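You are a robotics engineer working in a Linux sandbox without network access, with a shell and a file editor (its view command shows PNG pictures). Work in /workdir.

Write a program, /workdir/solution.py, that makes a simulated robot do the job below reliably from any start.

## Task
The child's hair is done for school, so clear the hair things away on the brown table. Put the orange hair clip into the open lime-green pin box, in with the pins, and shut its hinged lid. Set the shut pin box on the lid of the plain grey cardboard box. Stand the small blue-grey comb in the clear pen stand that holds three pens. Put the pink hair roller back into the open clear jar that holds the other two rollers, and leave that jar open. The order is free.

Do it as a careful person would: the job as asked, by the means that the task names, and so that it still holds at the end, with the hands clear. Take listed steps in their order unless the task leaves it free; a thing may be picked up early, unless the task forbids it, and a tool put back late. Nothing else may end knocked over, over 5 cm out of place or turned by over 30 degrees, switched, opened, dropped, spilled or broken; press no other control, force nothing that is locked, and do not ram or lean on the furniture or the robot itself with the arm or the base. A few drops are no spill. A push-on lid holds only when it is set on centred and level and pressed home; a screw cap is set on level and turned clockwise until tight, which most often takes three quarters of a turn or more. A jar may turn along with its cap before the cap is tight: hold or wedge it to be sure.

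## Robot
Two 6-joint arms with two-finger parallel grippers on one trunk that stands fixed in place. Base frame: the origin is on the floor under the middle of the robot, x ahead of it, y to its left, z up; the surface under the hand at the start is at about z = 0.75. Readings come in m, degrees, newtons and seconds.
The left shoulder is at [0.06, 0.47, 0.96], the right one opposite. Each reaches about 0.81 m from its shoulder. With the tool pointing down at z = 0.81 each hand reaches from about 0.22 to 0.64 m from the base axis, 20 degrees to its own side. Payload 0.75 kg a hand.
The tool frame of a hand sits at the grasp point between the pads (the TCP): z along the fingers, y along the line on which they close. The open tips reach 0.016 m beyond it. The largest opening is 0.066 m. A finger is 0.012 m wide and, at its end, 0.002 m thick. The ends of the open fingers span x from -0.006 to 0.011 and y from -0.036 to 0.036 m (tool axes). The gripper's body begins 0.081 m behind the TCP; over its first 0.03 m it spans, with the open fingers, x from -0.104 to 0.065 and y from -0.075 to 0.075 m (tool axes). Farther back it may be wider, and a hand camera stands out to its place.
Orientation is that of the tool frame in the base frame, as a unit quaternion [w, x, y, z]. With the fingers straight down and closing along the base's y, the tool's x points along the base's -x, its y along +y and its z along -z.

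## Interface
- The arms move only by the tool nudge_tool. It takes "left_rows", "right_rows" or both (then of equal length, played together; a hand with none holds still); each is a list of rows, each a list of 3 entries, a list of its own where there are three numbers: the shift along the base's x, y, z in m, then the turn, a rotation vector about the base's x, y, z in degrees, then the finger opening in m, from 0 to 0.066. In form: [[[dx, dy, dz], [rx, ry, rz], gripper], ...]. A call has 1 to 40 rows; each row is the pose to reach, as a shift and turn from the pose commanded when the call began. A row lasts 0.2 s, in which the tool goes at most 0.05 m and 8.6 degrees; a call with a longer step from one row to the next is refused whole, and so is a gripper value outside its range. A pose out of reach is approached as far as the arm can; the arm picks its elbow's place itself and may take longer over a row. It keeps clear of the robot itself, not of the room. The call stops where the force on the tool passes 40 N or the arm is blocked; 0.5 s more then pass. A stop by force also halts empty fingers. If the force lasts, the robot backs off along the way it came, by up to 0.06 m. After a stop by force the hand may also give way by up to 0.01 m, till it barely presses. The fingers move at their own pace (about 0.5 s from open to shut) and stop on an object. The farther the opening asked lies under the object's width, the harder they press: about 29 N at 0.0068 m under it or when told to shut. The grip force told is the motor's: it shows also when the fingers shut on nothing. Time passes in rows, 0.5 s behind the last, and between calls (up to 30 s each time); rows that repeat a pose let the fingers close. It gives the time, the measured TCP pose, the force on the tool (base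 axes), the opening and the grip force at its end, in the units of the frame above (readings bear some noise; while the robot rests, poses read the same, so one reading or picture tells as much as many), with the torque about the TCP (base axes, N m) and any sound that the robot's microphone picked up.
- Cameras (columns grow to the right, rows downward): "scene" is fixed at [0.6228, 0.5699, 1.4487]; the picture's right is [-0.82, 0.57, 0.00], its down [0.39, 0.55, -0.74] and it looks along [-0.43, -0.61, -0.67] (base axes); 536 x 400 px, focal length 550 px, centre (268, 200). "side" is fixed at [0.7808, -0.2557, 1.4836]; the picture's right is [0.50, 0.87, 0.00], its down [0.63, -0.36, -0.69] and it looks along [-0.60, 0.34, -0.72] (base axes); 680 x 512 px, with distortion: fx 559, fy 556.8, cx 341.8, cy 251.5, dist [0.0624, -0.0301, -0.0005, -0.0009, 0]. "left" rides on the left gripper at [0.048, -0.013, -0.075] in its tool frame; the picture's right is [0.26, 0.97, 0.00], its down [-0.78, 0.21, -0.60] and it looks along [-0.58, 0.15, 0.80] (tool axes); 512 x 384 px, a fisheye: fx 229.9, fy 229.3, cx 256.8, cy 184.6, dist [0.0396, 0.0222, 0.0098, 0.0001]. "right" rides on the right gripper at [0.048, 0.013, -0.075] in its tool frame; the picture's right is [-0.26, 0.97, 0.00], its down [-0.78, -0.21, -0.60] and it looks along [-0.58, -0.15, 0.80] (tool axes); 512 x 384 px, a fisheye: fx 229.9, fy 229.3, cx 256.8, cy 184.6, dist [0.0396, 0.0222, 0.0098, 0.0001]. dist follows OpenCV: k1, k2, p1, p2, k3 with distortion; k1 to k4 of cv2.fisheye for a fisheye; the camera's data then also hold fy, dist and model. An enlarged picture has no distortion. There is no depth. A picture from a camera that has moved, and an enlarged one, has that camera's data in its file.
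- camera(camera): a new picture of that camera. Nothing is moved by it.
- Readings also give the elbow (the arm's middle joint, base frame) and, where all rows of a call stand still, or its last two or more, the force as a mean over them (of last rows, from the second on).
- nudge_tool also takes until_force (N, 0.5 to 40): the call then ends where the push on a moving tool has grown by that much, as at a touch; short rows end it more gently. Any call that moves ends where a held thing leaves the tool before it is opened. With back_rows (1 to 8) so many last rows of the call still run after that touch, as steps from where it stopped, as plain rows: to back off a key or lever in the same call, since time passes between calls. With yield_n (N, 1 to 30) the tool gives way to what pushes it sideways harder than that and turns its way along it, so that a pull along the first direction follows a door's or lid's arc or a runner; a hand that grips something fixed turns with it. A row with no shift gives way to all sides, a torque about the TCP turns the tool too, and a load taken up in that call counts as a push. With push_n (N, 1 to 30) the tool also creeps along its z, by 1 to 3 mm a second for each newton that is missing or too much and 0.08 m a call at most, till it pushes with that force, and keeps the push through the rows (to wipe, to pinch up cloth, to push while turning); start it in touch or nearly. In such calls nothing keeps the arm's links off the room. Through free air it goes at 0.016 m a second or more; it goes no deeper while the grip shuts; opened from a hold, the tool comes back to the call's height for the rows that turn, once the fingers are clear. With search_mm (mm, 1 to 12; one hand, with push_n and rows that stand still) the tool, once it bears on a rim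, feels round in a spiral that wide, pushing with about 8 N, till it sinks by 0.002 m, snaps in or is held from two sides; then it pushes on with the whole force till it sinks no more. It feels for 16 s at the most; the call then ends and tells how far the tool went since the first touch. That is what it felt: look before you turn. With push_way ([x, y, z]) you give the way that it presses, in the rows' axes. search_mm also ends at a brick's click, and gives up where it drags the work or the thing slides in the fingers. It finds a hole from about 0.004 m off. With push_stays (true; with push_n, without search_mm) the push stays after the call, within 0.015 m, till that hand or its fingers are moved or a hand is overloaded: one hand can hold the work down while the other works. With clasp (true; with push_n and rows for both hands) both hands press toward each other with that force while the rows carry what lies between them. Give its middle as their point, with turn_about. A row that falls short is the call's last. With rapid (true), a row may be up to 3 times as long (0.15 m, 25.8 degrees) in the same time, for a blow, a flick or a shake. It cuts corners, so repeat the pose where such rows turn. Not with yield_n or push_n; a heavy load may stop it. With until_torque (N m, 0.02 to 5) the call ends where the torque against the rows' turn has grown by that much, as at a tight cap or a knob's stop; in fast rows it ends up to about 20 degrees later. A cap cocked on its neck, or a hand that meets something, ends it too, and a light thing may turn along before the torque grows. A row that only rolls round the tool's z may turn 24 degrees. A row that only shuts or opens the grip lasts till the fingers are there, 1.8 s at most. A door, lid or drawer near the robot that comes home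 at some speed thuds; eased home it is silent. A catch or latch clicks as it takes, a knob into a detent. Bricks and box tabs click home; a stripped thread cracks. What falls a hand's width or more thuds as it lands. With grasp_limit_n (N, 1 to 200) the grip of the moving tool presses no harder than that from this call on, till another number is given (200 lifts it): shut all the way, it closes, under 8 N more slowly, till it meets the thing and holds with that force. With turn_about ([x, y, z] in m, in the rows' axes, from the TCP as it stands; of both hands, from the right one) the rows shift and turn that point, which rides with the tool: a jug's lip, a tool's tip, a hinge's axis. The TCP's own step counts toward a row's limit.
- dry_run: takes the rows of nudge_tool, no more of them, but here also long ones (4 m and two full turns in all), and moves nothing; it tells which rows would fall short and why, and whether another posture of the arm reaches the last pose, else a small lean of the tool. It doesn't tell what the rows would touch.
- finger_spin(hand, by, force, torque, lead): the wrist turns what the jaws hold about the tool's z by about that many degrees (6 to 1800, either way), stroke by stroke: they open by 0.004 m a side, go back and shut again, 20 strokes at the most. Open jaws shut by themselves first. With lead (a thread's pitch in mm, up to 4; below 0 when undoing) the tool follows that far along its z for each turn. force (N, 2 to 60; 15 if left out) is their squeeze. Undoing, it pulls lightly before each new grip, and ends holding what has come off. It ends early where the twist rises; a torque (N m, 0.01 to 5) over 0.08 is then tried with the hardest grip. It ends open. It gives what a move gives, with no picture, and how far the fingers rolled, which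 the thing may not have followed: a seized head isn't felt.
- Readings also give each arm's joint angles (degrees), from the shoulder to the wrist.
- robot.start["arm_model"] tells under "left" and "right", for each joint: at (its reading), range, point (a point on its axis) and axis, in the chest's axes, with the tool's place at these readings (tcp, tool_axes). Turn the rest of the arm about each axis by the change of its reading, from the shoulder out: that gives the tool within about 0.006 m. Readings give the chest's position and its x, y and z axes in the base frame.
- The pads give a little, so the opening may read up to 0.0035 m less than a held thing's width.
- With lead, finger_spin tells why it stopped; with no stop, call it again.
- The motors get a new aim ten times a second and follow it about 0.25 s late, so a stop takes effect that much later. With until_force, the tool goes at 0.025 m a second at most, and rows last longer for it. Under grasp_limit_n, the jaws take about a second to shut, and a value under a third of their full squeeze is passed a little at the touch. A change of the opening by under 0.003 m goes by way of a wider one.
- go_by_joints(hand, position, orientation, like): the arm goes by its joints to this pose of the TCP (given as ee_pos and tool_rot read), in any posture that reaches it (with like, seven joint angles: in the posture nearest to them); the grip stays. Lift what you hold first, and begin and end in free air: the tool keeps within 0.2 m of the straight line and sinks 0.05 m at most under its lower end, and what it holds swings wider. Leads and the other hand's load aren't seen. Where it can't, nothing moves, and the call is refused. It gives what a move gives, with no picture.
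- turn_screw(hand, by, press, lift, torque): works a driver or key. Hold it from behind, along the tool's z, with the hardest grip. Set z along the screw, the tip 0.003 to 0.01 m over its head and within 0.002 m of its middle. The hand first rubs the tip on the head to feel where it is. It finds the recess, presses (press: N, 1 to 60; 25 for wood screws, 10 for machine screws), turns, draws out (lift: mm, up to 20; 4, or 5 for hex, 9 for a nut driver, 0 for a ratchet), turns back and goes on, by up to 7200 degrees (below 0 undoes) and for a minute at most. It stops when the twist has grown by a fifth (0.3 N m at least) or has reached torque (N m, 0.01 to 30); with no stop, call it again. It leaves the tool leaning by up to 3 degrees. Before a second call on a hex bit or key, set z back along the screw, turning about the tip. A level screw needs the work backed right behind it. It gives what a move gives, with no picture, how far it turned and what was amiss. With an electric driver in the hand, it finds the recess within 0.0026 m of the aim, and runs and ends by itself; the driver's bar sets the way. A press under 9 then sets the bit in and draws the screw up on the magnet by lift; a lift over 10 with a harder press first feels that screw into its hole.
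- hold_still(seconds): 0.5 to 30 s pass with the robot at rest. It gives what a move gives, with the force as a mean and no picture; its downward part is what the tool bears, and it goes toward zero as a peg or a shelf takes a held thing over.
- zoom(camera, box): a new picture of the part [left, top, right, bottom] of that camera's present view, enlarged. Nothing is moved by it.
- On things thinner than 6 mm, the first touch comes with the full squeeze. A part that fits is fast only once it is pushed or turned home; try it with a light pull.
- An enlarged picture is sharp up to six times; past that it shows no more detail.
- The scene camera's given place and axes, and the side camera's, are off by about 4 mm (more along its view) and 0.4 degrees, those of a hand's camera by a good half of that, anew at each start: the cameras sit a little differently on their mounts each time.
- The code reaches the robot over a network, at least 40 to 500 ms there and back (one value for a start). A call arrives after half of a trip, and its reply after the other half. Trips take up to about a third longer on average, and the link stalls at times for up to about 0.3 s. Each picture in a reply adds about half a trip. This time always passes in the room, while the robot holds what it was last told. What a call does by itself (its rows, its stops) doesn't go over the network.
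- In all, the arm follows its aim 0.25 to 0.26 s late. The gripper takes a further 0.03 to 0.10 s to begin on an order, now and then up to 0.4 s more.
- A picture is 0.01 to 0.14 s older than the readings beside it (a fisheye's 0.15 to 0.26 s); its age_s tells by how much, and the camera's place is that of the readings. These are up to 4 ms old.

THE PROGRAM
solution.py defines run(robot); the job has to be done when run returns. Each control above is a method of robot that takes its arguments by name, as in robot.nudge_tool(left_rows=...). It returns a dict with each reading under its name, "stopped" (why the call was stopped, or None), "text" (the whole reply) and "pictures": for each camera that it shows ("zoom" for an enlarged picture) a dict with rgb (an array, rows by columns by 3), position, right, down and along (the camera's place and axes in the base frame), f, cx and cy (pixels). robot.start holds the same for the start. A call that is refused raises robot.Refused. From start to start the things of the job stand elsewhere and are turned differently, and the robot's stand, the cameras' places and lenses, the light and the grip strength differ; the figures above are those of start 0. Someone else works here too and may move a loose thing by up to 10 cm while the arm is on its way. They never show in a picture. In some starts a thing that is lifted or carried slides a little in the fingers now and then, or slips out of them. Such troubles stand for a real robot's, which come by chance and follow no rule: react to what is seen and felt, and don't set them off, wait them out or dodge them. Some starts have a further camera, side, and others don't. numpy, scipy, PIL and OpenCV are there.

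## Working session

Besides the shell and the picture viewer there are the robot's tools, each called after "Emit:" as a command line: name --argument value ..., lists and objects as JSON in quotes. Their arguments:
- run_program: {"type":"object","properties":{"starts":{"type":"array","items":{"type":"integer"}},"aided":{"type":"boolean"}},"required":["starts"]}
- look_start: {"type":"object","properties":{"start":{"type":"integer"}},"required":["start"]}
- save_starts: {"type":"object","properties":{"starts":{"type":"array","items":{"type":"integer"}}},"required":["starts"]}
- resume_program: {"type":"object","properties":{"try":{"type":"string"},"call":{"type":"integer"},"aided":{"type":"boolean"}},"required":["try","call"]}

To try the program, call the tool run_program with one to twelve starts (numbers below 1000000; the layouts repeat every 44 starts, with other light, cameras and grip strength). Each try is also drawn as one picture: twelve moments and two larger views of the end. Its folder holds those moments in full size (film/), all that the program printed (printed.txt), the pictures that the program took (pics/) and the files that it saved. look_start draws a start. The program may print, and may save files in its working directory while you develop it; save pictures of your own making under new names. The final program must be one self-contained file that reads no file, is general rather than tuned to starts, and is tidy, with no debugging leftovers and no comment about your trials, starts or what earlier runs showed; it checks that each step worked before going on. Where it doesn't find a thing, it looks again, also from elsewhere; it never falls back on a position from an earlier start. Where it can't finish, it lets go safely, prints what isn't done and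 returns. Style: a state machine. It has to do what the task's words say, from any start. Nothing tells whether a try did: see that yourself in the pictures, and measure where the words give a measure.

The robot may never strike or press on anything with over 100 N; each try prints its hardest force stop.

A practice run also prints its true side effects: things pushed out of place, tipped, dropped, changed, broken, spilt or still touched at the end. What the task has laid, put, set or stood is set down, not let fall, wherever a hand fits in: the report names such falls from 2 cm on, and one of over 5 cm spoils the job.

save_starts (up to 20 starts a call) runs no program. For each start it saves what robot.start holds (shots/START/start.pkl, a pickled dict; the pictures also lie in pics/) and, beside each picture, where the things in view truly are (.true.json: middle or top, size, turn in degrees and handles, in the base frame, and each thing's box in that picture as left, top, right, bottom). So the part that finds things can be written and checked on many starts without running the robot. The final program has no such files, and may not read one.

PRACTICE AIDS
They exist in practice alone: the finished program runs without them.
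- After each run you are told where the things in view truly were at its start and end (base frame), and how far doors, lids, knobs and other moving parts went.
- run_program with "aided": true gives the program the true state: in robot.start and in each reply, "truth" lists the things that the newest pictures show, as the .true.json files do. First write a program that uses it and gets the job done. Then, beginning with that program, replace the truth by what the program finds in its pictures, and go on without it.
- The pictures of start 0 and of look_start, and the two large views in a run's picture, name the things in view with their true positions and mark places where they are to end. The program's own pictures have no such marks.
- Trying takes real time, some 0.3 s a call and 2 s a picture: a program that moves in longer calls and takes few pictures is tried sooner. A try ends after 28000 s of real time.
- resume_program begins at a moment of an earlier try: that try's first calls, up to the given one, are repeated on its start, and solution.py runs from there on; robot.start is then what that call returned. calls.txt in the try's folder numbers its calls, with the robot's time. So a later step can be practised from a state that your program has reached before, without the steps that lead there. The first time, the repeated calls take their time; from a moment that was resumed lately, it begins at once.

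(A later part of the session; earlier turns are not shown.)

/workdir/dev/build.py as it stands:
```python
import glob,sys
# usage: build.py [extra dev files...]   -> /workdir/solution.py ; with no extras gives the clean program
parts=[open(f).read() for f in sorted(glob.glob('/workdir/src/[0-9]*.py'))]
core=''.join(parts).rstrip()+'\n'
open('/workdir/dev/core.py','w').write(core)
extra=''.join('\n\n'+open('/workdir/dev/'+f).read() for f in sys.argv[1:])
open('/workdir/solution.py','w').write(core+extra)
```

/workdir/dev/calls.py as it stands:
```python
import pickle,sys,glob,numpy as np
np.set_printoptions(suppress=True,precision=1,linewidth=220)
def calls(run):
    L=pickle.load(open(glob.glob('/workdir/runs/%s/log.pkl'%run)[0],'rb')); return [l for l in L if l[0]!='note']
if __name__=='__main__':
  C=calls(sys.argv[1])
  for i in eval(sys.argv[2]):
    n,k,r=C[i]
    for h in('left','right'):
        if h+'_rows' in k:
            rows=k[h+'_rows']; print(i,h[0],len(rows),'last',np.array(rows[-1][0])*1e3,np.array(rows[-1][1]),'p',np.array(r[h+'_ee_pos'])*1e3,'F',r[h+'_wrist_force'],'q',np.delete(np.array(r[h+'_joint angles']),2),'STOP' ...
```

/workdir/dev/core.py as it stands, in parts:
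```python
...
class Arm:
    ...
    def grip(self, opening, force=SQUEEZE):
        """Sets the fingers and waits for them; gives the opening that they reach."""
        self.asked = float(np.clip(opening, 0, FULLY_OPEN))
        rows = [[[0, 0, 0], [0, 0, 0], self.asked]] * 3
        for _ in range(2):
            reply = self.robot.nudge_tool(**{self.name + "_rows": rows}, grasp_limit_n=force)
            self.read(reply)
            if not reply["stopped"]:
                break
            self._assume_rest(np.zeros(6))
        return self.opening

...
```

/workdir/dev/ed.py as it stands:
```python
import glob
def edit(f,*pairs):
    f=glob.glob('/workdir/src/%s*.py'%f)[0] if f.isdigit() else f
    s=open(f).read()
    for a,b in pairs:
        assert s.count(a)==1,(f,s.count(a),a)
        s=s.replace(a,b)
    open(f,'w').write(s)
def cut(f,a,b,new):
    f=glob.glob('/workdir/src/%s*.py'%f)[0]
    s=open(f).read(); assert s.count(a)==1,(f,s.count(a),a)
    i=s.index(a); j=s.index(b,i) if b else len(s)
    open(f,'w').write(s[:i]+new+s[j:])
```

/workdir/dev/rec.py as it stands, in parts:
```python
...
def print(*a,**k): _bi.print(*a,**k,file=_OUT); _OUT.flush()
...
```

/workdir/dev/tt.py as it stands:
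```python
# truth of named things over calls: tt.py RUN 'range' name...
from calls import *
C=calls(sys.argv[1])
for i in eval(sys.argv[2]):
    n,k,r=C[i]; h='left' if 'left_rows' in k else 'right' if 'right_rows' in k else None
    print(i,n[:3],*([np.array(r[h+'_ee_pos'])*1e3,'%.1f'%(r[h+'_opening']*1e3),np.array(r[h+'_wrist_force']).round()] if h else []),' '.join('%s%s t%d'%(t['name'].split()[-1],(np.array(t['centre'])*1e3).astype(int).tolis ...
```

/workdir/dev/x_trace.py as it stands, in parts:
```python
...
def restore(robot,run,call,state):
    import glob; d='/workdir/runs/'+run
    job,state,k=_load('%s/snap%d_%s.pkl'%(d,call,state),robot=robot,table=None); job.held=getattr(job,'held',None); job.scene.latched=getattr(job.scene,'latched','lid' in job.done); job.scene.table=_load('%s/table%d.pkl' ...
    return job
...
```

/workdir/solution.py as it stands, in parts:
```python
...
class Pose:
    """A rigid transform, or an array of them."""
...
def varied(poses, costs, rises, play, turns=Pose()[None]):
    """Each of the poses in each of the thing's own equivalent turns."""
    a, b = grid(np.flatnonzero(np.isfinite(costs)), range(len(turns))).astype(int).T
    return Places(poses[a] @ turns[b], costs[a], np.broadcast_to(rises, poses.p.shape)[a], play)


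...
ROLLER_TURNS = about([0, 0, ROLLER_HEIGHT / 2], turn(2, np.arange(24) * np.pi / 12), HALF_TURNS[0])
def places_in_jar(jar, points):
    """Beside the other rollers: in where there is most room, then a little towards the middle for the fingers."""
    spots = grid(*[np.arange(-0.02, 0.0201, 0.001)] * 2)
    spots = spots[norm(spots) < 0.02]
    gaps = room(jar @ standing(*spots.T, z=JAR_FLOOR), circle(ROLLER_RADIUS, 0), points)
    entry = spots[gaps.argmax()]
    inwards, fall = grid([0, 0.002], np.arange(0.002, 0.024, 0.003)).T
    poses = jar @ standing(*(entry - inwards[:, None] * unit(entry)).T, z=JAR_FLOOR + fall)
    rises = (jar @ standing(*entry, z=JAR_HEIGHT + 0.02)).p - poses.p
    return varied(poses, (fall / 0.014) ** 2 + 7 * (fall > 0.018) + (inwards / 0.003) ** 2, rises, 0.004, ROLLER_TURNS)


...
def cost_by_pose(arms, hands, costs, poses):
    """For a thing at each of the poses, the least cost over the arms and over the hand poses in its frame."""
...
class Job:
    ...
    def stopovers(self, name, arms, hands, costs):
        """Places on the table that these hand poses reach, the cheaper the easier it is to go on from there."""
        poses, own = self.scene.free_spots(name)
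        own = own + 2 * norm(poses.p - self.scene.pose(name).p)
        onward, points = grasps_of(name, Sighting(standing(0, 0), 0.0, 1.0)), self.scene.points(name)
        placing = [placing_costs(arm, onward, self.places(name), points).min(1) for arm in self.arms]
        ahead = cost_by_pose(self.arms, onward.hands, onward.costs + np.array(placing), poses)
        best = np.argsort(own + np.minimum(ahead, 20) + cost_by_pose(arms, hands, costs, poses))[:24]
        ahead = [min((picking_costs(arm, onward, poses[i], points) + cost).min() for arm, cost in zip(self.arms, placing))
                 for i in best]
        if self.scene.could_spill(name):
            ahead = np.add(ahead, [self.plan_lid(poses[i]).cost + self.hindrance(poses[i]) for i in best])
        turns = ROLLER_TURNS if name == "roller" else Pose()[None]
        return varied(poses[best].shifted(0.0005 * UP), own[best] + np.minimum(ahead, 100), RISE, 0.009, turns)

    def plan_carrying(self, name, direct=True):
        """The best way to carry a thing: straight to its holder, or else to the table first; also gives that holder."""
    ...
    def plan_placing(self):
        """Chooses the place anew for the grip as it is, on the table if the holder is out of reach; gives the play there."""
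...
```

```bash
cd /workdir/dev; python3 calls.py 038_start9 'range(174,187)' | cut -c1-200; python3 tt.py 038_start9 'range(176,187)' 'fine comb' | cut -c1-200; grep -n "comb" -A12 ../runs/038_start9/out.txt | grep -A12 "== pick comb" | cut -c1-170 | head -20; python3 - <<'EOF'
from calls import *
import re
for d in sorted(glob.glob('/workdir/runs/03[4-8]*')):
    C=calls(d.split('/')[-1]); out=[]
    for i,(n,k,r) in enumerate(C):
        if k.get('grasp_limit_n')==2:
            h='left' if 'left_rows' in k else 'right'
            if h+'_opening' in C[i+1][2] and 0.026<C[i+1][2][h+'_opening']<0.031 or C[i+1][2].get('stopped'):
                out.append(' '.join(str(np.array(C[j][2][h+'_wrist_force']).round().astype(int).tolist()).replace(' ','') for j in (i-1,i,i+1))+(' STOP' if C[i+1][2]['stopped'] else ''))
    print(d[14:],' | '.join(out))
EOF
```

```text
174 l 4 last [  1.3  10.3 -58.6] [ 3.2  2.4 -0.2] p [262.  257.7 807.4] F [0.2, -2.9, 5.5] q [ 47.5   9.5 133.3  -2.7  36.3  52.2] 
175 l 2 last [  2.6  -2.7 -10. ] [-0.6 -0.7  0.4] p [264.8 256.3 797.4] F [2.1, -0.4, 6.7] q [ 47.5  11.5 133.3  -3.4  33.8  53.3] 
177 l 3 last [ -0.6  -2.  -18.6] [-0.2 -0.4 -0.7] p [264.6 254.  778.9] F [4.4, -3.3, 5.6] q [ 47.9  14.8 134.   -3.9  29.   53.7] 
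178 l 2 last [ 6.  -2.3 -6.1] [-0.2 -0.5  0.5] p [265.3 256.4 770. ] F [-8.4, 7.2, 5.6] q [ 47.6  16.5 134.   -4.5  27.8  53.9] 
179 l 1 last [-0.6 -2.  -1.8] [-0.2 -0.1  0.1] p [265.6 255.  768.4] F [-4.7, 7.3, 5.5] q [ 47.8  16.9 133.9  -4.9  27.4  55. ] 
180 l 1 last [ 0.7  0.8 -2.6] [-0.   0.1  0.2] p [265.9 254.8 767.3] F [-7.6, 10.3, 13.3] q [ 47.8  17.1 133.8  -4.9  27.2  55.1] 
181 l 3 last [0. 0. 0.] [0 0 0] p [266.1 254.9 767.2] F [-7.8, 7.7, 18.0] q [ 47.6  17.2 133.8  -4.4  27.3  54.5] 
182 l 3 last [0. 0. 0.] [0 0 0] p [266.5 254.  767.5] F [-1.2, 1.7, -0.9] q [ 47.8  17.2 133.8  -4.9  27.   54.8] STOP
183 l 3 last [0. 0. 0.] [0 0 0] p [266.5 255.1 767.3] F [-0.8, 2.2, -0.3] q [ 47.8  17.2 133.8  -5.4  27.3  55.6] 
185 l 6 last [ 2.6 -4.1 38.1] [-1.  -0.6  0.1] p [265.7 255.2 797.9] F [-2.7, 1.9, -8.9] q [ 47.7  11.5 133.1  -3.9  33.8  54.2] 
176 cam comb[301,250,751]t90 ['left']
177 nud [264.6 254.  778.9] 47.8 [ 4. -3.  6.] comb[301,250,751]t90 
178 nud [265.3 256.4 770. ] 47.8 [-8.  7.  6.] comb[301,250,751]t90 
179 nud [265.6 255.  768.4] 47.8 [-5.  7.  6.] comb[301,250,751]t90 
180 nud [265.9 254.8 767.3] 47.8 [-8. 10. 13.] comb[301,250,751]t90 
181 nud [266.1 254.9 767.2] 46.1 [-8.  8. 18.] comb[301,250,751]t90 
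182 nud [266.5 254.  767.5] 28.7 [-1.  2. -1.] comb[302,248,751]t90 
183 nud [266.5 255.1 767.3] 28.4 [-1.  2. -0.] comb[302,250,752]t90 
184 cam comb[302,250,752]t90 
185 nud [265.7 255.2 797.9] 28.4 [-3.  2. -9.] comb[302,251,782]t90 
186 cam comb[302,251,782]t90 
83:== pick comb call 169
84:  follow comb #172  [0.  0.1] -1.0° q0.57 
85:  follow comb #176  [-0.   0.1] -0.1° q0.56 
86-  touch #180 True z 1.0 F 13.3
87-  lowered #180 err [ 0.2 -0.6  0.6] 0.3°
88-   !! stopped 182 stopped in row 3 (left hand): the force on the tool passed its limit at 40  e134
89-  grip #183 28.4 z 1.0
90:== deliver comb call 185
91-  hold #186  28.4 q 0.51 0.51 0.44 [-0.4 -0.1  2.3] -1.6°
92-  placing stand (449,264,108) tilt 75 az -1 cam up rel [-19.   -9.   69.8] 0.8s
93-  hold #190  28.4 q 0.40 0.43 0.39 [-1.5 -0.1  5.3] -2.1°
94-  confirm stand True [ 0.3 -0.9] q0.40
95-  placing stand (449,263,108) tilt 75 az -1 cam up rel [-19.   -9.   69.8] 0.9s
034_start25 [-2,3,11] [0,2,13] [0,2,12]
034_start26 [0,2,12] [0,0,11] [1,1,10]
034_start28 [-6,9,12] [5,-4,15] [-6,9,11]
034_start29 [0,2,10] [1,1,10] [1,1,10]
034_start31 [1,1,12] [0,2,13] [0,3,16]
034_start32 [-5,-6,10] [-5,-6,10] [-4,-8,8] | [1,0,15] [0,-3,15] [4,3,14]
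034_start34 [6,-7,15] [-4,5,12] [1,-3,14]
034_start36 [-10,19,9] [-3,8,11] [-7,13,7]
035_start15 [-10,11,12] [-8,10,11] [-7,8,9]
035_start23 [0,-2,16] [2,0,15] [2,0,16]
035_start37 [-1,2,12] [-3,7,6] [-4,8,7]
035_start39 [9,-14,9] [2,-3,8] [2,-2,8]
035_start40 [1,-1,11] [3,-2,13] [5,-1,16]
035_start41 [2,0,12] [-5,8,11] [-3,7,12] | [-1,-1,10] [-3,5,11] [-2,5,11]
035_start42 [4,-3,10] [3,-1,8] [2,0,9]
035_start43 [-10,16,11] [-5,8,10] [-10,15,7]
036_start12 [-5,7,11] [-6,7,12] [-11,11,8]
036_start28 [5,-5,10] [2,-2,11] [-3,5,10]
036_start37 [-10,13,11] [-8,10,12] [-5,6,11]
036_start42 [0,0,13] [-2,2,13] [-3,3,9]
037_start12 [-10,10,14] [-9,9,13] [-6,9,12]
037_start42 [1,-1,17] [-4,3,15] [0,0,19] | [3,-2,15] [2,-1,14] [1,0,13]
037_start5 [-10,16,10] [-5,6,12] [-7,13,9] | [-10,16,11] [-7,7,15] [3,-4,1] STOP
038_start12 [4,-3,12] [3,-3,14] [1,1,14]
038_start27 [-4,6,10] [-3,6,11] [-6,10,14]
038_start33 [4,-2,16] [2,-1,15] [-5,12,14]
038_start9 [-8,10,13] [-8,8,18] [-1,2,-1] STOP
```

```bash
cd /workdir/dev; cat > /tmp/e.py <<'EOF'
import sys; sys.path.insert(0,'/workdir/dev')
from ed import *
edit('80',("""        best = np.argsort(own + np.minimum(ahead, 20) + cost_by_pose(arms, hands, costs, poses))[:24]
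""","""        turns = ROLLER_TURNS if name == "roller" else Pose()[None]
        reach = np.min([cost_by_pose(arms, hands, costs, poses @ either_way_up) for either_way_up in turns[:2]], 0)
        best = np.argsort(own + np.minimum(ahead, 20) + reach)[:24]
"""),("""        turns = ROLLER_TURNS if name == "roller" else Pose()[None]
        return varied(""","""        return varied("""))
EOF
python3 /tmp/e.py; python3 build.py x_trace.py rec.py; cat x_res.py; ls ../runs/038_start12/snap* | head -12; cat > /tmp/t.py <<'EOF'
import sys,os; sys.path.insert(0,'/workdir'); os.chdir('/tmp')
import solution as S
class R: n=0
import glob
for run,call in (('038_start12',None),('037_start12',180)):
    call=call or sorted(int(f.split('snap')[1].split('_')[0]) for f in glob.glob('/workdir/runs/%s/snap*_deliver.pkl'%run))[1]
    job=S.restore(R(),run,call,'deliver')
    if len(job.held)>2: pass
    try: job.plan_placing()
    except Exception as e: print('ERR',e)
EOF
python3 /tmp/t.py 2>&1 | tail
```

```text
def run(robot):
    job=restore(robot,17,52,'choose')
    drive(job,job.choose,lambda j,s:'roller' in j.done)
STOP_AT=1
../runs/038_start12/snap0_survey.pkl
../runs/038_start12/snap105_survey.pkl
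../runs/038_start12/snap124_choose.pkl
../runs/038_start12/snap124_pick.pkl
../runs/038_start12/snap133_choose.pkl
../runs/038_start12/snap134_pick.pkl
../runs/038_start12/snap148_deliver.pkl
../runs/038_start12/snap162_verify.pkl
../runs/038_start12/snap168_choose.pkl
../runs/038_start12/snap168_pick.pkl
../runs/038_start12/snap183_deliver.pkl
../runs/038_start12/snap197_verify.pkl
Traceback (most recent call last):
  File "/tmp/t.py", line 7, in <module>
    job=S.restore(R(),run,call,'deliver')
  File "/workdir/solution.py", line 2055, in restore
    job,state,k=_load('%s/snap%d_%s.pkl'%(d,call,state),robot=robot,table=None); job.held=getattr(job,'held',None); job.scene.latched=getattr(job.scene,'latched','lid' in job.done); job.scene.table=_load('%s/table%d.pkl'%(d,k)); robot.n=call; JOB[:]=[job]
                ~~~~~^^^^^^^^^^^^^^^^^^^^^^^^^^^^^^^^^^^^^^^^^^^^^^^^^^^^^^^^^^
  File "/workdir/solution.py", line 2047, in _load
    u=_U(open(f,'rb')); u.given=given; return u.load()
                                              ~~~~~~^^
TypeError: Held.__new__() takes 3 positional arguments but 4 were given
```

```bash
cd /workdir/dev; wc -l ../src/*.py core.py; ls ../runs/038_start12/snap*deliver*| tr '\n' ' '; cat > /tmp/t.py <<'EOF'
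import sys,os; sys.path.insert(0,'/workdir'); os.chdir('/tmp')
import solution as S
class R: n=0
import glob
run='038_start12'
for call in sorted(int(f.split('snap')[1].split('_')[0]) for f in glob.glob('/workdir/runs/%s/snap*_deliver.pkl'%run))[:3]:
    job=S.restore(R(),run,call,'deliver'); print(call,job.name,job.holder)
    try: job.plan_placing()
    except Exception as e: print('ERR',e)
EOF
python3 /tmp/t.py 2>&1 | tail
```

```text
   116 ../src/10_base.py
   244 ../src/20_view.py
   293 ../src/30_arm.py
   152 ../src/40_things.py
   173 ../src/50_sight.py
   303 ../src/60_plan.py
   209 ../src/70_scene.py
   482 ../src/80_job.py
  1972 core.py
  3944 total
../runs/038_start12/snap148_deliver.pkl ../runs/038_start12/snap183_deliver.pkl ../runs/038_start12/snap219_deliver.pkl ../runs/038_start12/snap256_deliver.pkl ../runs/038_start12/snap294_deliver.pkl ../runs/038_start12/snap343_deliver.pkl ../runs/038_start12/snap38_deliver.pkl ../runs/038_start12/snap77_deliver.pkl ../runs/038_start12/snap79_deliver.pkl ../runs/038_start12/snap81_deliver.pkl ../runs/038_start12/snap83_deliver.pkl 38 roller jar
77 roller None
79 roller None
```

Emit:
run_program --starts '[60,61,62,63,64,65,68,74]' --aided true

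```text
start 60: the program ran to its end; ended at 452 s after 236 calls; force stops 0; side effects: none; picture: runs/039_start60/film.png
truly, at the start (base frame, m): orange hair clip middle [0.43, -0.106, 0.751], turned 165.0 degrees; pin box middle [0.308, -0.132, 0.76], turned 108.0 degrees; pin box lid middle [0.271, -0.145, 0.799], turned to 101.1 degrees (shut 0.0, open 115.0); gift box lid middle [0.54, 0.04, 0.811], turned -90.0 degrees; fine comb middle [0.251, 0.2, 0.751], turned -90.0 degrees; pen stand middle [0.42, 0.23, 0.788], turned -90.0 degrees; hair roller middle [0.226, -0.026, 0.78], turned -167.0 degrees; roller jar middle [0.4, 0.1, 0.794], turned -90.0 degrees; pen middle [0.413, 0.203, 0.811], turned -91.0 degrees; hair roller middle [0.392, 0.114, 0.784], turned -145.0 degrees; pen middle [0.413, 0.236, 0.812], turned -87.0 degrees; hair roller middle [0.415, 0.1, 0.784], turned -145.0 degrees; pen middle [0.43, 0.242, 0.808], turned -89.0 degrees; hair pin middle [0.322, -0.128, 0.755], turned 103.0 degrees; hair pin middle [0.309, -0.132, 0.755], turned 108.0 degrees; hair pin middle [0.296, -0.136, 0.755], turned 113.0 degrees
truly, at the end (base frame, m): orange hair clip middle [0.543, 0.04, 0.82], turned -151.0 degrees; pin box middle [0.543, 0.04, 0.823], turned 74.0 degrees; pin box lid middle [0.543, 0.04, 0.837], turned to -0.0 degrees (shut 0.0, open 115.0); gift box lid middle [0.54, 0.04, 0.811], turned -90.0 degrees; fine comb middle [0.403, 0.225, 0.803], turned -90.0 degrees; pen stand middle [0.418, 0.23, 0.788], turned -91.0 degrees; hair roller middle [0.392, 0.087, 0.784], turned -136.0 degrees; roller jar middle [0.4, 0.101, 0.794], turned -89.0 degrees; pen middle [0.412, 0.236, 0.813], turned -87.0 degrees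; pen middle [0.429, 0.241, 0.808], turned -91.0 degrees; folded notice middle [0.523, 0.444, 0.765], its own corners [[0.44, 0.408, 0.75], [0.46, 0.392, 0.807], [0.561, 0.516, 0.807], [0.541, 0.533, 0.75]], 53% lying open; pen middle [0.411, 0.203, 0.812], turned -92.0 degrees; hair piece middle [0.51, -0.325, 0.753], its own corners [[0.491, -0.185, 0.753], [0.471, -0.425, 0.753], [0.543, -0.465, 0.753], [0.529, -0.185, 0.753]], 100% lying open; hairbrush middle [0.598, -0.358, 0.77], turned -90.0 degrees; charging plug middle [0.524, 0.245, 0.753], turned 141.0 degrees; phone middle [0.596, 0.353, 0.754], turned 141.0 degrees
truly, parts that move: pin box lid turns from 0 (shut) to 115 (open) degrees: 101.1 at the start, 0 to 101.1 on the way, -0 at the end; orange hair clip jaw turns from 0 (shut) to 26 (open) degrees: -0 at the start, -0 to -0 on the way, -0 at the end; section clip jaw turns from 0 (shut) to 26 (open) degrees: -0 at the start, -0 to -0 on the way, -0 at the end

start 61: the program ran to its end; ended at 464 s after 231 calls; force stops 1, the hardest at 40 N; side effects: none; picture: runs/039_start61/film.png
truly, at the start (base frame, m): orange hair clip middle [0.442, -0.1, 0.751], turned -122.0 degrees; pin box middle [0.558, 0.03, 0.76], turned -61.0 degrees; pin box lid middle [0.592, 0.049, 0.799], turned to 101.1 degrees (shut 0.0, open 115.0); gift box lid middle [0.566, 0.198, 0.811], turned -45.0 degrees; fine comb middle [0.248, 0.107, 0.751], turned -45.0 degrees; pen stand middle [0.346, 0.247, 0.788], turned -45.0 degrees; hair roller middle [0.489, -0.051, 0.78], turned -106.0 degrees; roller jar middle [0.424, 0.141, 0.794], turned -45.0 degrees; pen middle [0.337, 0.247, 0.812], turned -42.0 degrees; pen middle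 [0.36, 0.224, 0.811], turned -46.0 degrees; pen middle [0.345, 0.263, 0.808], turned -44.0 degrees; orange hair clip jaw middle [0.441, -0.102, 0.758], turned to -0.0 degrees (shut 0.0, open 26.0); hair roller middle [0.409, 0.146, 0.784], turned -100.0 degrees; hair roller middle [0.435, 0.152, 0.784], turned -100.0 degrees; charging plug middle [0.409, 0.331, 0.753], turned -174.0 degrees; hair pin middle [0.545, 0.023, 0.755], turned -66.0 degrees
truly, at the end (base frame, m): orange hair clip middle [0.566, 0.197, 0.82], turned -91.0 degrees; pin box middle [0.567, 0.197, 0.823], turned 44.0 degrees; pin box lid middle [0.568, 0.197, 0.837], turned to -0.0 degrees (shut 0.0, open 115.0); gift box lid middle [0.566, 0.198, 0.811], turned -45.0 degrees; fine comb middle [0.343, 0.231, 0.806], turned -45.0 degrees; pen stand middle [0.346, 0.247, 0.788], turned -45.0 degrees; hair roller middle [0.429, 0.125, 0.784], turned -128.0 degrees; roller jar middle [0.425, 0.141, 0.794], turned -49.0 degrees; folded notice middle [0.269, 0.472, 0.765], its own corners [[0.234, 0.388, 0.75], [0.26, 0.39, 0.807], [0.244, 0.549, 0.807], [0.218, 0.547, 0.75]], 53% lying open; phone middle [0.384, 0.458, 0.754], turned -174.0 degrees; pen middle [0.345, 0.263, 0.808], turned -44.0 degrees; pen middle [0.338, 0.247, 0.813], turned -41.0 degrees; charging plug middle [0.409, 0.331, 0.753], turned -174.0 degrees; pen middle [0.361, 0.224, 0.812], turned -46.0 degrees; hair roller middle [0.411, 0.145, 0.784], turned -102.0 degrees; radio tuning knob middle [0.627, 0.478, 0.777], turned to 0.0 degrees (shut 0.0, open 270.0)
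truly, parts that move: pin box lid turns from 0 (shut) to 115 (open) degrees: 101.1 at the start, -0 to 101.4 on the way, -0 at the end; orange hair clip jaw turns from 0 (shut) to 26 (open) degrees: -0 at the start, -0 to -0 on the way, -0 at the end; radio tuning knob turns from 0 (shut) to 270 (open) degrees: 0 at the start, 0 to 0 on the way, 0 at the end; right arm of the glasses turns from 0 (shut) to 78 (open) degrees: -0 at the start, -0 to -0 on the way, -0 at the end

start 62: the program did not end by itself; ended at 70 s after 25 calls; force stops 0; side effects: none; picture: runs/039_start62/film.png
truly, at the start (base frame, m): orange hair clip middle [0.663, -0.113, 0.751], turned 2.0 degrees; pin box middle [0.541, -0.047, 0.76], turned -142.0 degrees; pin box lid middle [0.566, -0.079, 0.799], turned to 101.1 degrees (shut 0.0, open 115.0); gift box lid middle [0.601, 0.092, 0.811], turned -45.0 degrees; fine comb middle [0.284, 0.001, 0.751], turned -45.0 degrees; pen stand middle [0.382, 0.141, 0.788], turned -45.0 degrees; hair roller middle [0.55, -0.146, 0.78], turned 56.0 degrees; roller jar middle [0.46, 0.035, 0.794], turned -45.0 degrees; pen middle [0.373, 0.141, 0.812], turned -42.0 degrees; pen middle [0.381, 0.157, 0.808], turned -44.0 degrees; pen middle [0.396, 0.118, 0.811], turned -46.0 degrees; hair roller middle [0.445, 0.04, 0.784], turned -100.0 degrees; hair roller middle [0.471, 0.046, 0.784], turned -100.0 degrees; charging plug middle [0.445, 0.225, 0.753], turned -174.0 degrees; folded notice middle [0.304, 0.366, 0.765], its own corners [[0.27, 0.282, 0.75], [0.295, 0.284, 0.807], [0.279, 0.443, 0.807], [0.253, 0.441, 0.75]], 53% lying open; phone middle [0.419, 0.352, 0.754], turned -174.0 degrees
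truly, at the end (base frame, m): orange hair clip middle [0.663, -0.113, 0.751], turned 2.0 degrees; pin box middle [0.541, -0.047, 0.76], turned -142.0 degrees; pin box lid middle [0.566, -0.079, 0.799], turned to 101.1 degrees (shut 0.0, open 115.0); gift box lid middle [0.601, 0.092, 0.811], turned -45.0 degrees; fine comb middle [0.284, 0.001, 0.751], turned -45.0 degrees; pen stand middle [0.382, 0.141, 0.788], turned -45.0 degrees; hair roller middle [0.55, -0.146, 0.78], turned 56.0 degrees; roller jar middle [0.46, 0.035, 0.794], turned -45.0 degrees; pen middle [0.373, 0.141, 0.812], turned -42.0 degrees; pen middle [0.396, 0.118, 0.811], turned -46.0 degrees; pen middle [0.381, 0.157, 0.808], turned -44.0 degrees; hair roller middle [0.445, 0.04, 0.784], turned -100.0 degrees; hair roller middle [0.471, 0.046, 0.784], turned -100.0 degrees; charging plug middle [0.445, 0.225, 0.753], turned -174.0 degrees; gift box middle [0.601, 0.092, 0.779], turned -45.0 degrees; phone middle [0.419, 0.352, 0.754], turned -174.0 degrees
truly, parts that move: pin box lid turns from 0 (shut) to 115 (open) degrees: 101.1 at the start, 101.1 to 101.1 on the way, 101.1 at the end; right wardrobe door turns from 0 (shut) to 88 (open) degrees: 0 at the start, 0 to 0 on the way, 0 at the end; orange hair clip jaw turns from 0 (shut) to 26 (open) degrees: -0 at the start, -0 to -0 on the way, -0 at the end; card wallet flap turns from 0 (shut) to 170 (open) degrees: -0 at the start, -0 to -0 on the way, -0 at the end

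start 63: the program ran to its end; ended at 691 s after 316 calls; force stops 0; side effects: none; picture: runs/039_start63/film.png
truly, at the start (base frame, m): orange hair clip middle [0.595, -0.201, 0.751], turned -27.0 degrees; pin box middle [0.646, -0.164, 0.76], turned -18.0 degrees; pin box lid middle [0.657, -0.126, 0.799], turned to 101.1 degrees (shut 0.0, open 115.0); gift box lid middle [0.601, 0.092, 0.811], turned -45.0 degrees; fine comb middle [0.284, 0.001, 0.751], turned -45.0 degrees; pen stand middle [0.382, 0.141, 0.788], turned -45.0 degrees; hair roller middle [0.477, -0.148, 0.78], turned 171.0 degrees; roller jar middle [0.46, 0.035, 0.794], turned -45.0 degrees; pen middle [0.373, 0.141, 0.812], turned -42.0 degrees; pen middle [0.396, 0.118, 0.811], turned -46.0 degrees; pen middle [0.381, 0.157, 0.808], turned -44.0 degrees; hair roller middle [0.445, 0.04, 0.784], turned -100.0 degrees; hair roller middle [0.471, 0.046, 0.784], turned -100.0 degrees; charging plug middle [0.445, 0.225, 0.753], turned -174.0 degrees; orange hair clip jaw middle [0.598, -0.202, 0.758], turned to -0.0 degrees (shut 0.0, open 26.0); folded notice middle [0.304, 0.366, 0.765], its own corners [[0.27, 0.282, 0.75], [0.295, 0.284, 0.807], [0.279, 0.443, 0.807], [0.253, 0.441, 0.75]], 53% lying open
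truly, at the end (base frame, m): orange hair clip middle [0.606, 0.087, 0.82], turned 29.0 degrees; pin box middle [0.605, 0.09, 0.823], turned -16.0 degrees; pin box lid middle [0.605, 0.09, 0.837], turned to -0.0 degrees (shut 0.0, open 115.0); gift box lid middle [0.601, 0.092, 0.811], turned -45.0 degrees; fine comb middle [0.375, 0.127, 0.801], turned -44.0 degrees; pen stand middle [0.382, 0.141, 0.788], turned -45.0 degrees; hair roller middle [0.464, 0.022, 0.784], turned -174.0 degrees; roller jar middle [0.46, 0.035, 0.794], turned -45.0 degrees; folded notice middle [0.304, 0.366, 0.765], its own corners [[0.27, 0.282, 0.75], [0.295, 0.284, 0.807], [0.279, 0.443, 0.807], [0.253, 0.441, 0.75]], 53% lying open; phone middle [0.419, 0.352, 0.754], turned -174.0 degrees; pen middle [0.381, 0.157, 0.808], turned -44.0 degrees; charging plug middle [0.445, 0.225, 0.753], turned -174.0 degrees; pen middle [0.373, 0.141, 0.813], turned -41.0 degrees; pen middle [0.396, 0.118, 0.812], turned -47.0 degrees; right wardrobe door middle [-0.001, 0.811, 1.019], turned to 0.0 degrees (shut 0.0, open 88.0)
truly, parts that move: pin box lid turns from 0 (shut) to 115 (open) degrees: 101.1 at the start, 0 to 101.5 on the way, -0 at the end; orange hair clip jaw turns from 0 (shut) to 26 (open) degrees: -0 at the start, -0 to -0 on the way, -0 at the end; right wardrobe door turns from 0 (shut) to 88 (open) degrees: 0 at the start, 0 to 0 on the way, 0 at the end; card wallet flap turns from 0 (shut) to 170 (open) degrees: -0 at the start, -0 to -0 on the way, -0 at the end

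start 64: the program ran to its end; ended at 533 s after 274 calls; force stops 0; side effects: none; picture: runs/039_start64/film.png
truly, at the start (base frame, m): orange hair clip middle [0.659, -0.223, 0.751], turned -172.0 degrees; pin box middle [0.537, -0.033, 0.76], turned 121.0 degrees; pin box lid middle [0.503, -0.053, 0.799], turned to 101.1 degrees (shut 0.0, open 115.0); gift box lid middle [0.601, 0.092, 0.811], turned -45.0 degrees; fine comb middle [0.284, 0.001, 0.751], turned -45.0 degrees; pen stand middle [0.382, 0.141, 0.788], turned -45.0 degrees; hair roller middle [0.457, -0.088, 0.78], turned 52.0 degrees; roller jar middle [0.46, 0.035, 0.794], turned -45.0 degrees; pen middle [0.373, 0.141, 0.812], turned -42.0 degrees; pen middle [0.396, 0.118, 0.811], turned -46.0 degrees; pen middle [0.381, 0.157, 0.808], turned -44.0 degrees; hair roller middle [0.445, 0.04, 0.784], turned -100.0 degrees; hair roller middle [0.471, 0.046, 0.784], turned -100.0 degrees; charging plug middle [0.445, 0.225, 0.753], turned -174.0 degrees; hair pin middle [0.525, -0.039, 0.755], turned 126.0 degrees; folded notice middle [0.304, 0.366, 0.765], its own corners [[0.27, 0.282, 0.75], [0.295, 0.284, 0.807], [0.279, 0.443, 0.807], [0.253, 0.441, 0.75]], 53% lying open
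truly, at the end (base frame, m): orange hair clip middle [0.602, 0.09, 0.818], turned 165.0 degrees; pin box middle [0.602, 0.091, 0.823], turned 165.0 degrees; pin box lid middle [0.602, 0.091, 0.837], turned to -0.0 degrees (shut 0.0, open 115.0); gift box lid middle [0.601, 0.092, 0.811], turned -45.0 degrees; fine comb middle [0.375, 0.127, 0.801], turned -44.0 degrees; pen stand middle [0.382, 0.141, 0.788], turned -45.0 degrees; hair roller middle [0.462, 0.024, 0.784], turned 52.0 degrees; roller jar middle [0.459, 0.036, 0.794], turned -45.0 degrees; folded notice middle [0.304, 0.366, 0.765], its own corners [[0.27, 0.282, 0.75], [0.295, 0.284, 0.807], [0.279, 0.443, 0.807], [0.253, 0.441, 0.75]], 53% lying open; phone middle [0.419, 0.352, 0.754], turned -174.0 degrees; pen middle [0.381, 0.157, 0.808], turned -44.0 degrees; charging plug middle [0.445, 0.225, 0.753], turned -174.0 degrees; pen middle [0.374, 0.14, 0.812], turned -39.0 degrees; pen middle [0.396, 0.118, 0.811], turned -46.0 degrees; right wardrobe door middle [-0.001, 0.811, 1.019], turned to 0.0 degrees (shut 0.0, open 88.0)
truly, parts that move: pin box lid turns from 0 (shut) to 115 (open) degrees: 101.1 at the start, 0 to 109.6 on the way, -0 at the end; right wardrobe door turns from 0 (shut) to 88 (open) degrees: 0 at the start, 0 to 0 on the way, 0 at the end; orange hair clip jaw turns from 0 (shut) to 26 (open) degrees: -0 at the start, -0 to -0 on the way, -0 at the end; card wallet flap turns from 0 (shut) to 170 (open) degrees: -0 at the start, -0 to -0 on the way, -0 at the end

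start 65: the program ran to its end; ended at 451 s after 236 calls; force stops 0; side effects: none; picture: runs/039_start65/film.png
truly, at the start (base frame, m): orange hair clip middle [0.397, -0.188, 0.751], turned 66.0 degrees; pin box middle [0.332, -0.167, 0.76], turned 105.0 degrees; pin box lid middle [0.294, -0.178, 0.799], turned to 101.1 degrees (shut 0.0, open 115.0); gift box lid middle [0.54, -0.06, 0.811], turned -90.0 degrees; fine comb middle [0.251, 0.1, 0.751], turned -90.0 degrees; pen stand middle [0.42, 0.13, 0.788], turned -90.0 degrees; hair roller middle [0.232, -0.18, 0.78], turned -22.0 degrees; roller jar middle [0.4, 0.0, 0.794], turned -90.0 degrees; pen middle [0.413, 0.103, 0.811], turned -91.0 degrees; pen middle [0.413, 0.136, 0.812], turned -87.0 degrees; hair roller middle [0.392, 0.014, 0.784], turned -145.0 degrees; pen middle [0.43, 0.142, 0.808], turned -89.0 degrees; hair roller middle [0.415, 0.0, 0.784], turned -145.0 degrees; orange hair clip jaw middle [0.398, -0.186, 0.758], turned to -0.0 degrees (shut 0.0, open 26.0); charging plug middle [0.524, 0.145, 0.753], turned 141.0 degrees; gift box middle [0.54, -0.06, 0.779], turned -90.0 degrees
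truly, at the end (base frame, m): orange hair clip middle [0.543, -0.058, 0.82], turned 43.0 degrees; pin box middle [0.541, -0.058, 0.823], turned 90.0 degrees; pin box lid middle [0.541, -0.058, 0.837], turned to -0.0 degrees (shut 0.0, open 115.0); gift box lid middle [0.54, -0.06, 0.811], turned -90.0 degrees; fine comb middle [0.403, 0.126, 0.801], turned -89.0 degrees; pen stand middle [0.418, 0.13, 0.788], turned -91.0 degrees; hair roller middle [0.397, -0.012, 0.784], turned -35.0 degrees; roller jar middle [0.4, 0.0, 0.794], turned -90.0 degrees; hair piece middle [0.51, -0.425, 0.753], its own corners [[0.491, -0.285, 0.753], [0.471, -0.525, 0.753], [0.543, -0.565, 0.753], [0.529, -0.285, 0.753]], 100% lying open; folded notice middle [0.523, 0.344, 0.765], its own corners [[0.44, 0.308, 0.75], [0.46, 0.292, 0.807], [0.561, 0.416, 0.807], [0.541, 0.433, 0.75]], 53% lying open; hairbrush middle [0.598, -0.458, 0.77], turned -90.0 degrees; pen middle [0.412, 0.136, 0.813], turned -86.0 degrees; pen middle [0.429, 0.141, 0.808], turned -91.0 degrees; hair band crimp middle [0.575, -0.319, 0.753], turned -90.0 degrees; hair band middle [0.575, -0.302, 0.752]; pen middle [0.411, 0.103, 0.811], turned -92.0 degrees
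truly, parts that move: pin box lid turns from 0 (shut) to 115 (open) degrees: 101.1 at the start, 0 to 101.1 on the way, -0 at the end; orange hair clip jaw turns from 0 (shut) to 26 (open) degrees: -0 at the start, -0 to -0 on the way, -0 at the end

start 68: the program ran to its end; ended at 515 s after 278 calls; force stops 0; side effects: none; picture: runs/039_start68/film.png
truly, at the start (base frame, m): orange hair clip middle [0.656, -0.175, 0.751], turned -142.0 degrees; pin box middle [0.606, -0.109, 0.76], turned 168.0 degrees; pin box lid middle [0.598, -0.148, 0.799], turned to 101.1 degrees (shut 0.0, open 115.0); gift box lid middle [0.636, 0.128, 0.811], turned -45.0 degrees; fine comb middle [0.319, 0.036, 0.751], turned -45.0 degrees; pen stand middle [0.417, 0.177, 0.788], turned -45.0 degrees; hair roller middle [0.449, -0.148, 0.78], turned 110.0 degrees; roller jar middle [0.495, 0.071, 0.794], turned -45.0 degrees; pen middle [0.408, 0.176, 0.812], turned -42.0 degrees; pen middle [0.431, 0.153, 0.811], turned -46.0 degrees; pen middle [0.416, 0.193, 0.808], turned -44.0 degrees; hair roller middle [0.48, 0.075, 0.784], turned -99.0 degrees; hair roller middle [0.506, 0.082, 0.784], turned -99.0 degrees; charging plug middle [0.48, 0.261, 0.753], turned -174.0 degrees; folded notice middle [0.339, 0.401, 0.765], its own corners [[0.305, 0.317, 0.75], [0.331, 0.32, 0.807], [0.314, 0.479, 0.807], [0.288, 0.476, 0.75]], 53% lying open
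truly, at the end (base frame, m): orange hair clip middle [0.642, 0.123, 0.82], turned 135.0 degrees; pin box middle [0.641, 0.125, 0.823], turned 165.0 degrees; pin box lid middle [0.641, 0.125, 0.837], turned to -0.0 degrees (shut 0.0, open 115.0); gift box lid middle [0.637, 0.127, 0.811], turned -45.0 degrees; fine comb middle [0.414, 0.158, 0.807], turned -45.0 degrees; pen stand middle [0.416, 0.176, 0.788], turned -46.0 degrees; hair roller middle [0.501, 0.06, 0.784], turned 140.0 degrees; roller jar middle [0.495, 0.071, 0.794], turned -45.0 degrees; folded notice middle [0.339, 0.401, 0.765], its own corners [[0.305, 0.317, 0.75], [0.331, 0.32, 0.807], [0.314, 0.479, 0.807], [0.288, 0.476, 0.75]], 53% lying open; phone middle [0.455, 0.388, 0.754], turned -174.0 degrees; pen middle [0.416, 0.192, 0.808], turned -45.0 degrees; pen middle [0.407, 0.176, 0.813], turned -42.0 degrees; charging plug middle [0.48, 0.261, 0.753], turned -174.0 degrees; pen middle [0.43, 0.152, 0.812], turned -47.0 degrees; right wardrobe door middle [0.034, 0.846, 1.019], turned to 0.0 degrees (shut 0.0, open 88.0)
truly, parts that move: pin box lid turns from 0 (shut) to 115 (open) degrees: 101.1 at the start, 0 to 102.9 on the way, -0 at the end; orange hair clip jaw turns from 0 (shut) to 26 (open) degrees: -0 at the start, -0 to -0 on the way, -0 at the end; right wardrobe door turns from 0 (shut) to 88 (open) degrees: 0 at the start, 0 to 0 on the way, 0 at the end

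start 74: the program ran to its end; ended at 1145 s after 468 calls; force stops 0; side effects: none; picture: runs/039_start74/film.png
truly, at the start (base frame, m): orange hair clip middle [0.514, -0.185, 0.751], turned -101.0 degrees; pin box middle [0.578, -0.092, 0.76], turned 131.0 degrees; pin box lid middle [0.548, -0.117, 0.799], turned to 101.1 degrees (shut 0.0, open 115.0); gift box lid middle [0.566, 0.127, 0.811], turned -45.0 degrees; fine comb middle [0.248, 0.036, 0.751], turned -45.0 degrees; pen stand middle [0.346, 0.177, 0.788], turned -45.0 degrees; hair roller middle [0.521, -0.06, 0.78], turned -30.0 degrees; roller jar middle [0.424, 0.071, 0.794], turned -45.0 degrees; pen middle [0.337, 0.176, 0.812], turned -42.0 degrees; pen middle [0.36, 0.153, 0.811], turned -46.0 degrees; pen middle [0.345, 0.192, 0.808], turned -44.0 degrees; hair roller middle [0.409, 0.075, 0.784], turned -100.0 degrees; hair roller middle [0.435, 0.081, 0.784], turned -100.0 degrees; charging plug middle [0.409, 0.261, 0.753], turned -174.0 degrees; gift box middle [0.566, 0.127, 0.779], turned -45.0 degrees; phone middle [0.384, 0.388, 0.754], turned -174.0 degrees
truly, at the end (base frame, m): orange hair clip middle [0.572, 0.124, 0.82], turned 48.0 degrees; pin box middle [0.569, 0.122, 0.823], turned -179.0 degrees; pin box lid middle [0.569, 0.123, 0.837], turned to -0.0 degrees (shut 0.0, open 115.0); gift box lid middle [0.566, 0.127, 0.811], turned -45.0 degrees; fine comb middle [0.185, 0.095, 0.751], turned 8.0 degrees; pen stand middle [0.346, 0.177, 0.788], turned -45.0 degrees; hair roller middle [0.427, 0.06, 0.784], turned -13.0 degrees; roller jar middle [0.424, 0.071, 0.794], turned -45.0 degrees; folded notice middle [0.269, 0.401, 0.765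], its own corners [[0.234, 0.317, 0.75], [0.26, 0.32, 0.807], [0.244, 0.479, 0.807], [0.218, 0.476, 0.75]], 53% lying open; phone middle [0.384, 0.388, 0.754], turned -174.0 degrees; pen middle [0.345, 0.192, 0.808], turned -44.0 degrees; charging plug middle [0.409, 0.261, 0.753], turned -174.0 degrees; pen middle [0.337, 0.176, 0.812], turned -42.0 degrees; pen middle [0.36, 0.153, 0.811], turned -46.0 degrees; radio tuning knob middle [0.627, 0.407, 0.777], turned to 0.0 degrees (shut 0.0, open 270.0); trinket box lid middle [0.692, 0.5, 0.904], turned to -0.0 degrees (shut 0.0, open 105.0)
truly, parts that move: pin box lid turns from 0 (shut) to 115 (open) degrees: 101.1 at the start, 0 to 102.7 on the way, -0 at the end; orange hair clip jaw turns from 0 (shut) to 26 (open) degrees: -0 at the start, -0 to -0 on the way, -0 at the end; radio tuning knob turns from 0 (shut) to 270 (open) degrees: 0 at the start, 0 to 0 on the way, 0 at the end; trinket box lid turns from 0 (shut) to 105 (open) degrees: -0 at the start, -0 to -0 on the way, -0 at the end; card wallet flap turns from 0 (shut) to 170 (open) degrees: -0 at the start, -0 to -0 on the way, -0 at the end
```

```bash
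cd /workdir/dev; ls ../runs/039_start62; tail -20 ../runs/039_start62/printed.txt | cut -c1-250; tail -5 ../runs/039_start62/out.txt| cut -c1-250; tail -4 ../runs/039_start62/calls.txt | cut -c1-250; python3 rep.py 039_start74 | cut -c1-200; python3 rep.py 039_start61 | cut -c1-200; free -m; df -h /workdir | tail -1
```

```text
calls.txt
film
film.png
out.txt
pics
printed.txt
snap0_survey.pkl
solution.py
table0.pkl
== survey None call 0
  follow stand #25  [0.  0.3] -0.0° q0.38 
22 61.3 s camera
23 68.0 s nudge_tool
24 69.4 s nudge_tool
25 69.6 s camera
##### 039_start74
  roller> r8.8
      hold #41 SLID 21.1 q 0.18 0.22 0.23 [-0.3 0.3 -4.1] -11.3°
      lowered #50 err [2.4 3.5 3.9] 1.3°
      follow roller #60 [ 1.4 10.6] 0.0° q0.53
  roller>jar l5.3 | comb>stand l2.8
      !! stopped 117 stopped in row 16 (left hand): the held thing left the tool; the commanded e82
      ~~ 117 heard thud
      Trouble: the left arm stopped: stopped in row 16 (left hand): the held thing left the tool; the commanded pose is now the measured one
      follow comb #139 [-64. 59.4] 53.6° q0.54
      pin box (580,-99) 131° q0.46 | grey box (568,120) 45° q0.52 | jar (426,65) 0° q0.42 | stand (349,169) 45° q0.41 | comb (188,88) 98° q0.54 | clip (516,
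  pin box> r9.6
      lowered #164 err [ 2.8 1.1 -0.6] 0.8°
  clip>pin r3.0
      >> #180-181 orange hair clip [52. -4. 0.] yaw -101.0 -117.0 tilt 0
      follow clip #182 [51.2 -4.5] -14.8° q0.58
  clip>pin r3.4
      lowered #196 err [ 2.7 1. -0.3] 0.7°
      hold #205 SLID 11.2 q 0.33 0.56 0.62 [ 3.2 0.8 -6.5] 15.7°
  pin box>lid r0.6 | pin box>grey l4.6
      hold #261 SLID 59.2 q 0.28 0.49 0.48 [-1.1 0.1 1. ] -4.6°
      lowered #273 err [ 2.7 -3.6 -2. ] 1.3°
      Trouble: no way is seen to stand the comb in the pen stand
      follow grey box #301 [-0.2 0.2] -0.6° q0.25
      grey box (568,120) 45° q0.25 | jar (426,64) 0° q0.46 | stand (348,169) 44° q0.39 | comb (187,88) 98° q0.43
      Trouble: no way is seen to stand the comb in the pen stand
      grey box (568,120) 46° q0.26 | jar (426,64) 0° q0.44 | stand (349,170) 44° q0.41 | comb (188,88) 98° q0.56
      Trouble: no way is seen to stand the comb in the pen stand
      follow grey box #338 [0.2 0.6] -0.7° q0.25
      grey box (568,121) 45° q0.25 | jar (426,64) 0° q0.46 | stand (348,170) 45° q0.39 | comb (188,88) 97° q0.43
      Trouble: no way is seen to stand the comb in the pen stand
      grey box (568,120) 46° q0.26 | jar (426,64) 0° q0.44 | stand (349,170) 45° q0.41 | comb (188,88) 98° q0.53
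      Trouble: no way is seen to stand the comb in the pen stand
      follow grey box #375 [ 0.2 -0.5] -0.2° q0.25
      grey box (568,120) 45° q0.25 | jar (427,64) 0° q0.46 | stand (348,169) 45° q0.39 | comb (188,88) 98° q0.44
      Trouble: no way is seen to stand the comb in the pen stand
      grey box (568,120) 45° q0.26 | jar (426,64) 0° q0.45 | stand (349,170) 45° q0.41 | comb (188,88) 98° q0.55
      Trouble: no way is seen to stand the comb in the pen stand
      follow grey box #412 [-0.5 -0.1] 0.1° q0.25
      grey box (567,120) 45° q0.25 | jar (426,64) 0° q0.46 | stand (348,169) 44° q0.40 | comb (188,88) 98° q0.46
      Trouble: no way is seen to stand the comb in the pen stand
      grey box (568,120) 46° q0.26 | jar (426,64) 0° q0.44 | stand (349,170) 44° q0.41 | comb (188,88) 98° q0.53
      Trouble: no way is seen to stand the comb in the pen stand
      follow grey box #450 [-0.2 -0.4] -0.0° q0.25
      grey box (568,120) 46° q0.25 | jar (426,64) 0° q0.46 | stand (348,169) 45° q0.40 | comb (188,88) 99° q0.46
      Trouble: no way is seen to stand the comb in the pen stand
      grey box (567,120) 46° q0.26 | jar (426,64) 0° q0.43 | stand (349,169) 45° q0.41 | comb (187,88) 98° q0.54
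      Trouble: no way is seen to stand the comb in the pen stand
      Not done: stand the comb in the pen stand
      real 903 s, cpu 191 s, calls 469 looks 12F
##### 039_start61
  roller>jar l8.0 | comb>stand l2.9
      !! stopped 75 stopped in row 2 (left hand): the force on the tool passed its limit at 40 e109
  pin box> l7.4
      lowered #126 err [ 3.2 -3.7 0.1] 1.4°
  clip>pin r6.0 | pin box>lid l1.2 | pin box>grey l4.6
      real 383 s, cpu 52 s, calls 232 looks 11F
               total        used        free      shared  buff/cache   available
Mem:            3984         365        3119          13         730        3619
Swap:              0           0           0
/dev/vda        252G  8.5G   73G  11% /
```

```bash
cd /workdir/runs; ls -la --time-style=full-iso 039_start62 | cut -c24-; for d in 039_*; do echo $d $(stat -c %y $d/solution.py | cut -c12-19) $(stat -c %y $d/film.png | cut -c12-19); done; dmesg 2>&1 | tail -15; cat /sys/fs/cgroup/memory.events 2>/dev/null; cat /sys/fs/cgroup/memory.max 2>/dev/null; cat ../dev/rec.py
```

```text
nt     4096 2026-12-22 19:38:17.639762942 +0000 .
nt     4096 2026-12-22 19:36:55.878362219 +0000 ..
nt      468 1970-01-01 00:00:00.000000000 +0000 calls.txt
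nt     4096 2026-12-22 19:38:17.282365653 +0000 film
nt  1415756 1970-01-01 00:00:00.000000000 +0000 film.png
nt       66 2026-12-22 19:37:47.110364380 +0000 out.txt
nt     4096 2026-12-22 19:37:44.730581273 +0000 pics
nt        0 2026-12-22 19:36:30.999860487 +0000 printed.txt
nt    32969 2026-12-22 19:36:31.711699606 +0000 snap0_survey.pkl
nt   110867 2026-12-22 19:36:30.723376099 +0000 solution.py
nt 13260805 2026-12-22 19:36:31.706361200 +0000 table0.pkl
039_start60 19:36:55 00:00:00
039_start61 19:36:30 00:00:00
039_start62 19:36:30 00:00:00
039_start63 19:36:30 00:00:00
039_start64 19:36:54 00:00:00
039_start65 19:36:55 00:00:00
039_start68 19:36:55 00:00:00
039_start74 19:36:30 00:00:00
bash: line 258: dmesg: command not found
# development only: records every call, keeps prints out of the tool's reply
import pickle as _pk, time as _time, traceback as _tb, builtins as _bi
_OUT=open('out.txt','w')
def print(*a,**k): _bi.print(*a,**k,file=_OUT); _OUT.flush()
np.set_printoptions(suppress=True,precision=1,linewidth=200)
LOG=[]
def _pack(r):
    r=dict(r); r['pictures']={c:{**p,'rgb':cv2.imencode('.png',p['rgb'])[1]} for c,p in (r.get('pictures') or {}).items()}
    return r
class Rec:
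    def __init__(s,robot): s._r=robot; s.start=robot.start; s.Refused=robot.Refused; s.n=0; s.truth=robot.start.get('truth'); LOG.append(('start',{},_pack(robot.start)))
    seen={}
    def watch(s,T):
        job=JOB and JOB[0]; busy={'roller':'hair roller','comb':'fine comb','clip':'orange hair clip','pin box':'pin box'}.get(job and job.held and job.name)
        for t in T:
            n,c=t['name'],np.array(t['centre'])*1e3
            if n in('pin box lid','orange hair clip jaw','hair pin','pen') or n==busy or (busy=='pin box' and 'clip' in n): s.seen.pop(n,None); continue
            if n=='hair roller':
                if t['foot_top_z'][0]>0.752 and t['tilt']<45: continue
            if n in s.seen and sum(u['name']==n for u in T)<(4 if n=='hair roller' else 2):
                c0,t0,k=s.seen[n]
                if 2.5<norm(c-c0)<(110 if n in('fine comb','orange hair clip','pin box','hair roller','roller jar','pen stand','gift box lid') else 30) or abs(t.get('tilt',0)-t0.get('tilt',0))>8: print('   >> #%d-%d'%(k,s.n),n,c-c0,'yaw',t0.get('yaw'),t.get('yaw'),'tilt',t.get('tilt'))
                elif norm(c-c0)<=2.5: c=c0
            s.seen[n]=(c,t,s.n)
    def __getattr__(s,name):
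        def call(**k):
            r=getattr(s._r,name)(**k); s.n+=1; LOG.append((name,k,_pack(r))); s.truth=r.get('truth') or s.truth
            if r.get('stopped'): print('   !! stopped',s.n,r['stopped'][:75],'e%.0f'%r['left_joint angles' if 'left_rows' in k else 'right_joint angles'][3])
            s.watch(r.get('truth') or [])
            for key in r:
                if 'sound' in key or 'hear' in key: print('   ~~',s.n,key,r[key])
                if 'out of reach' in key: print('   !! short',s.n,r[key])
            return r
        return call
def note(tag,**k): LOG.append(('note',tag,copy.deepcopy(k)))
_inner=run
def run(robot):
    t0=_time.time()
    try: _inner(Rec(robot))
    except BaseException: print(_tb.format_exc()); _bi.print('CRASH',_tb.format_exc().splitlines()[-1])
    finally:
        print('real %.0f s, cpu %.0f s, calls %d'%(_time.time()-t0,_time.process_time(),sum(l[0]!='note' for l in LOG)))
        _pk.dump(LOG,open('log.pkl','wb'))
```

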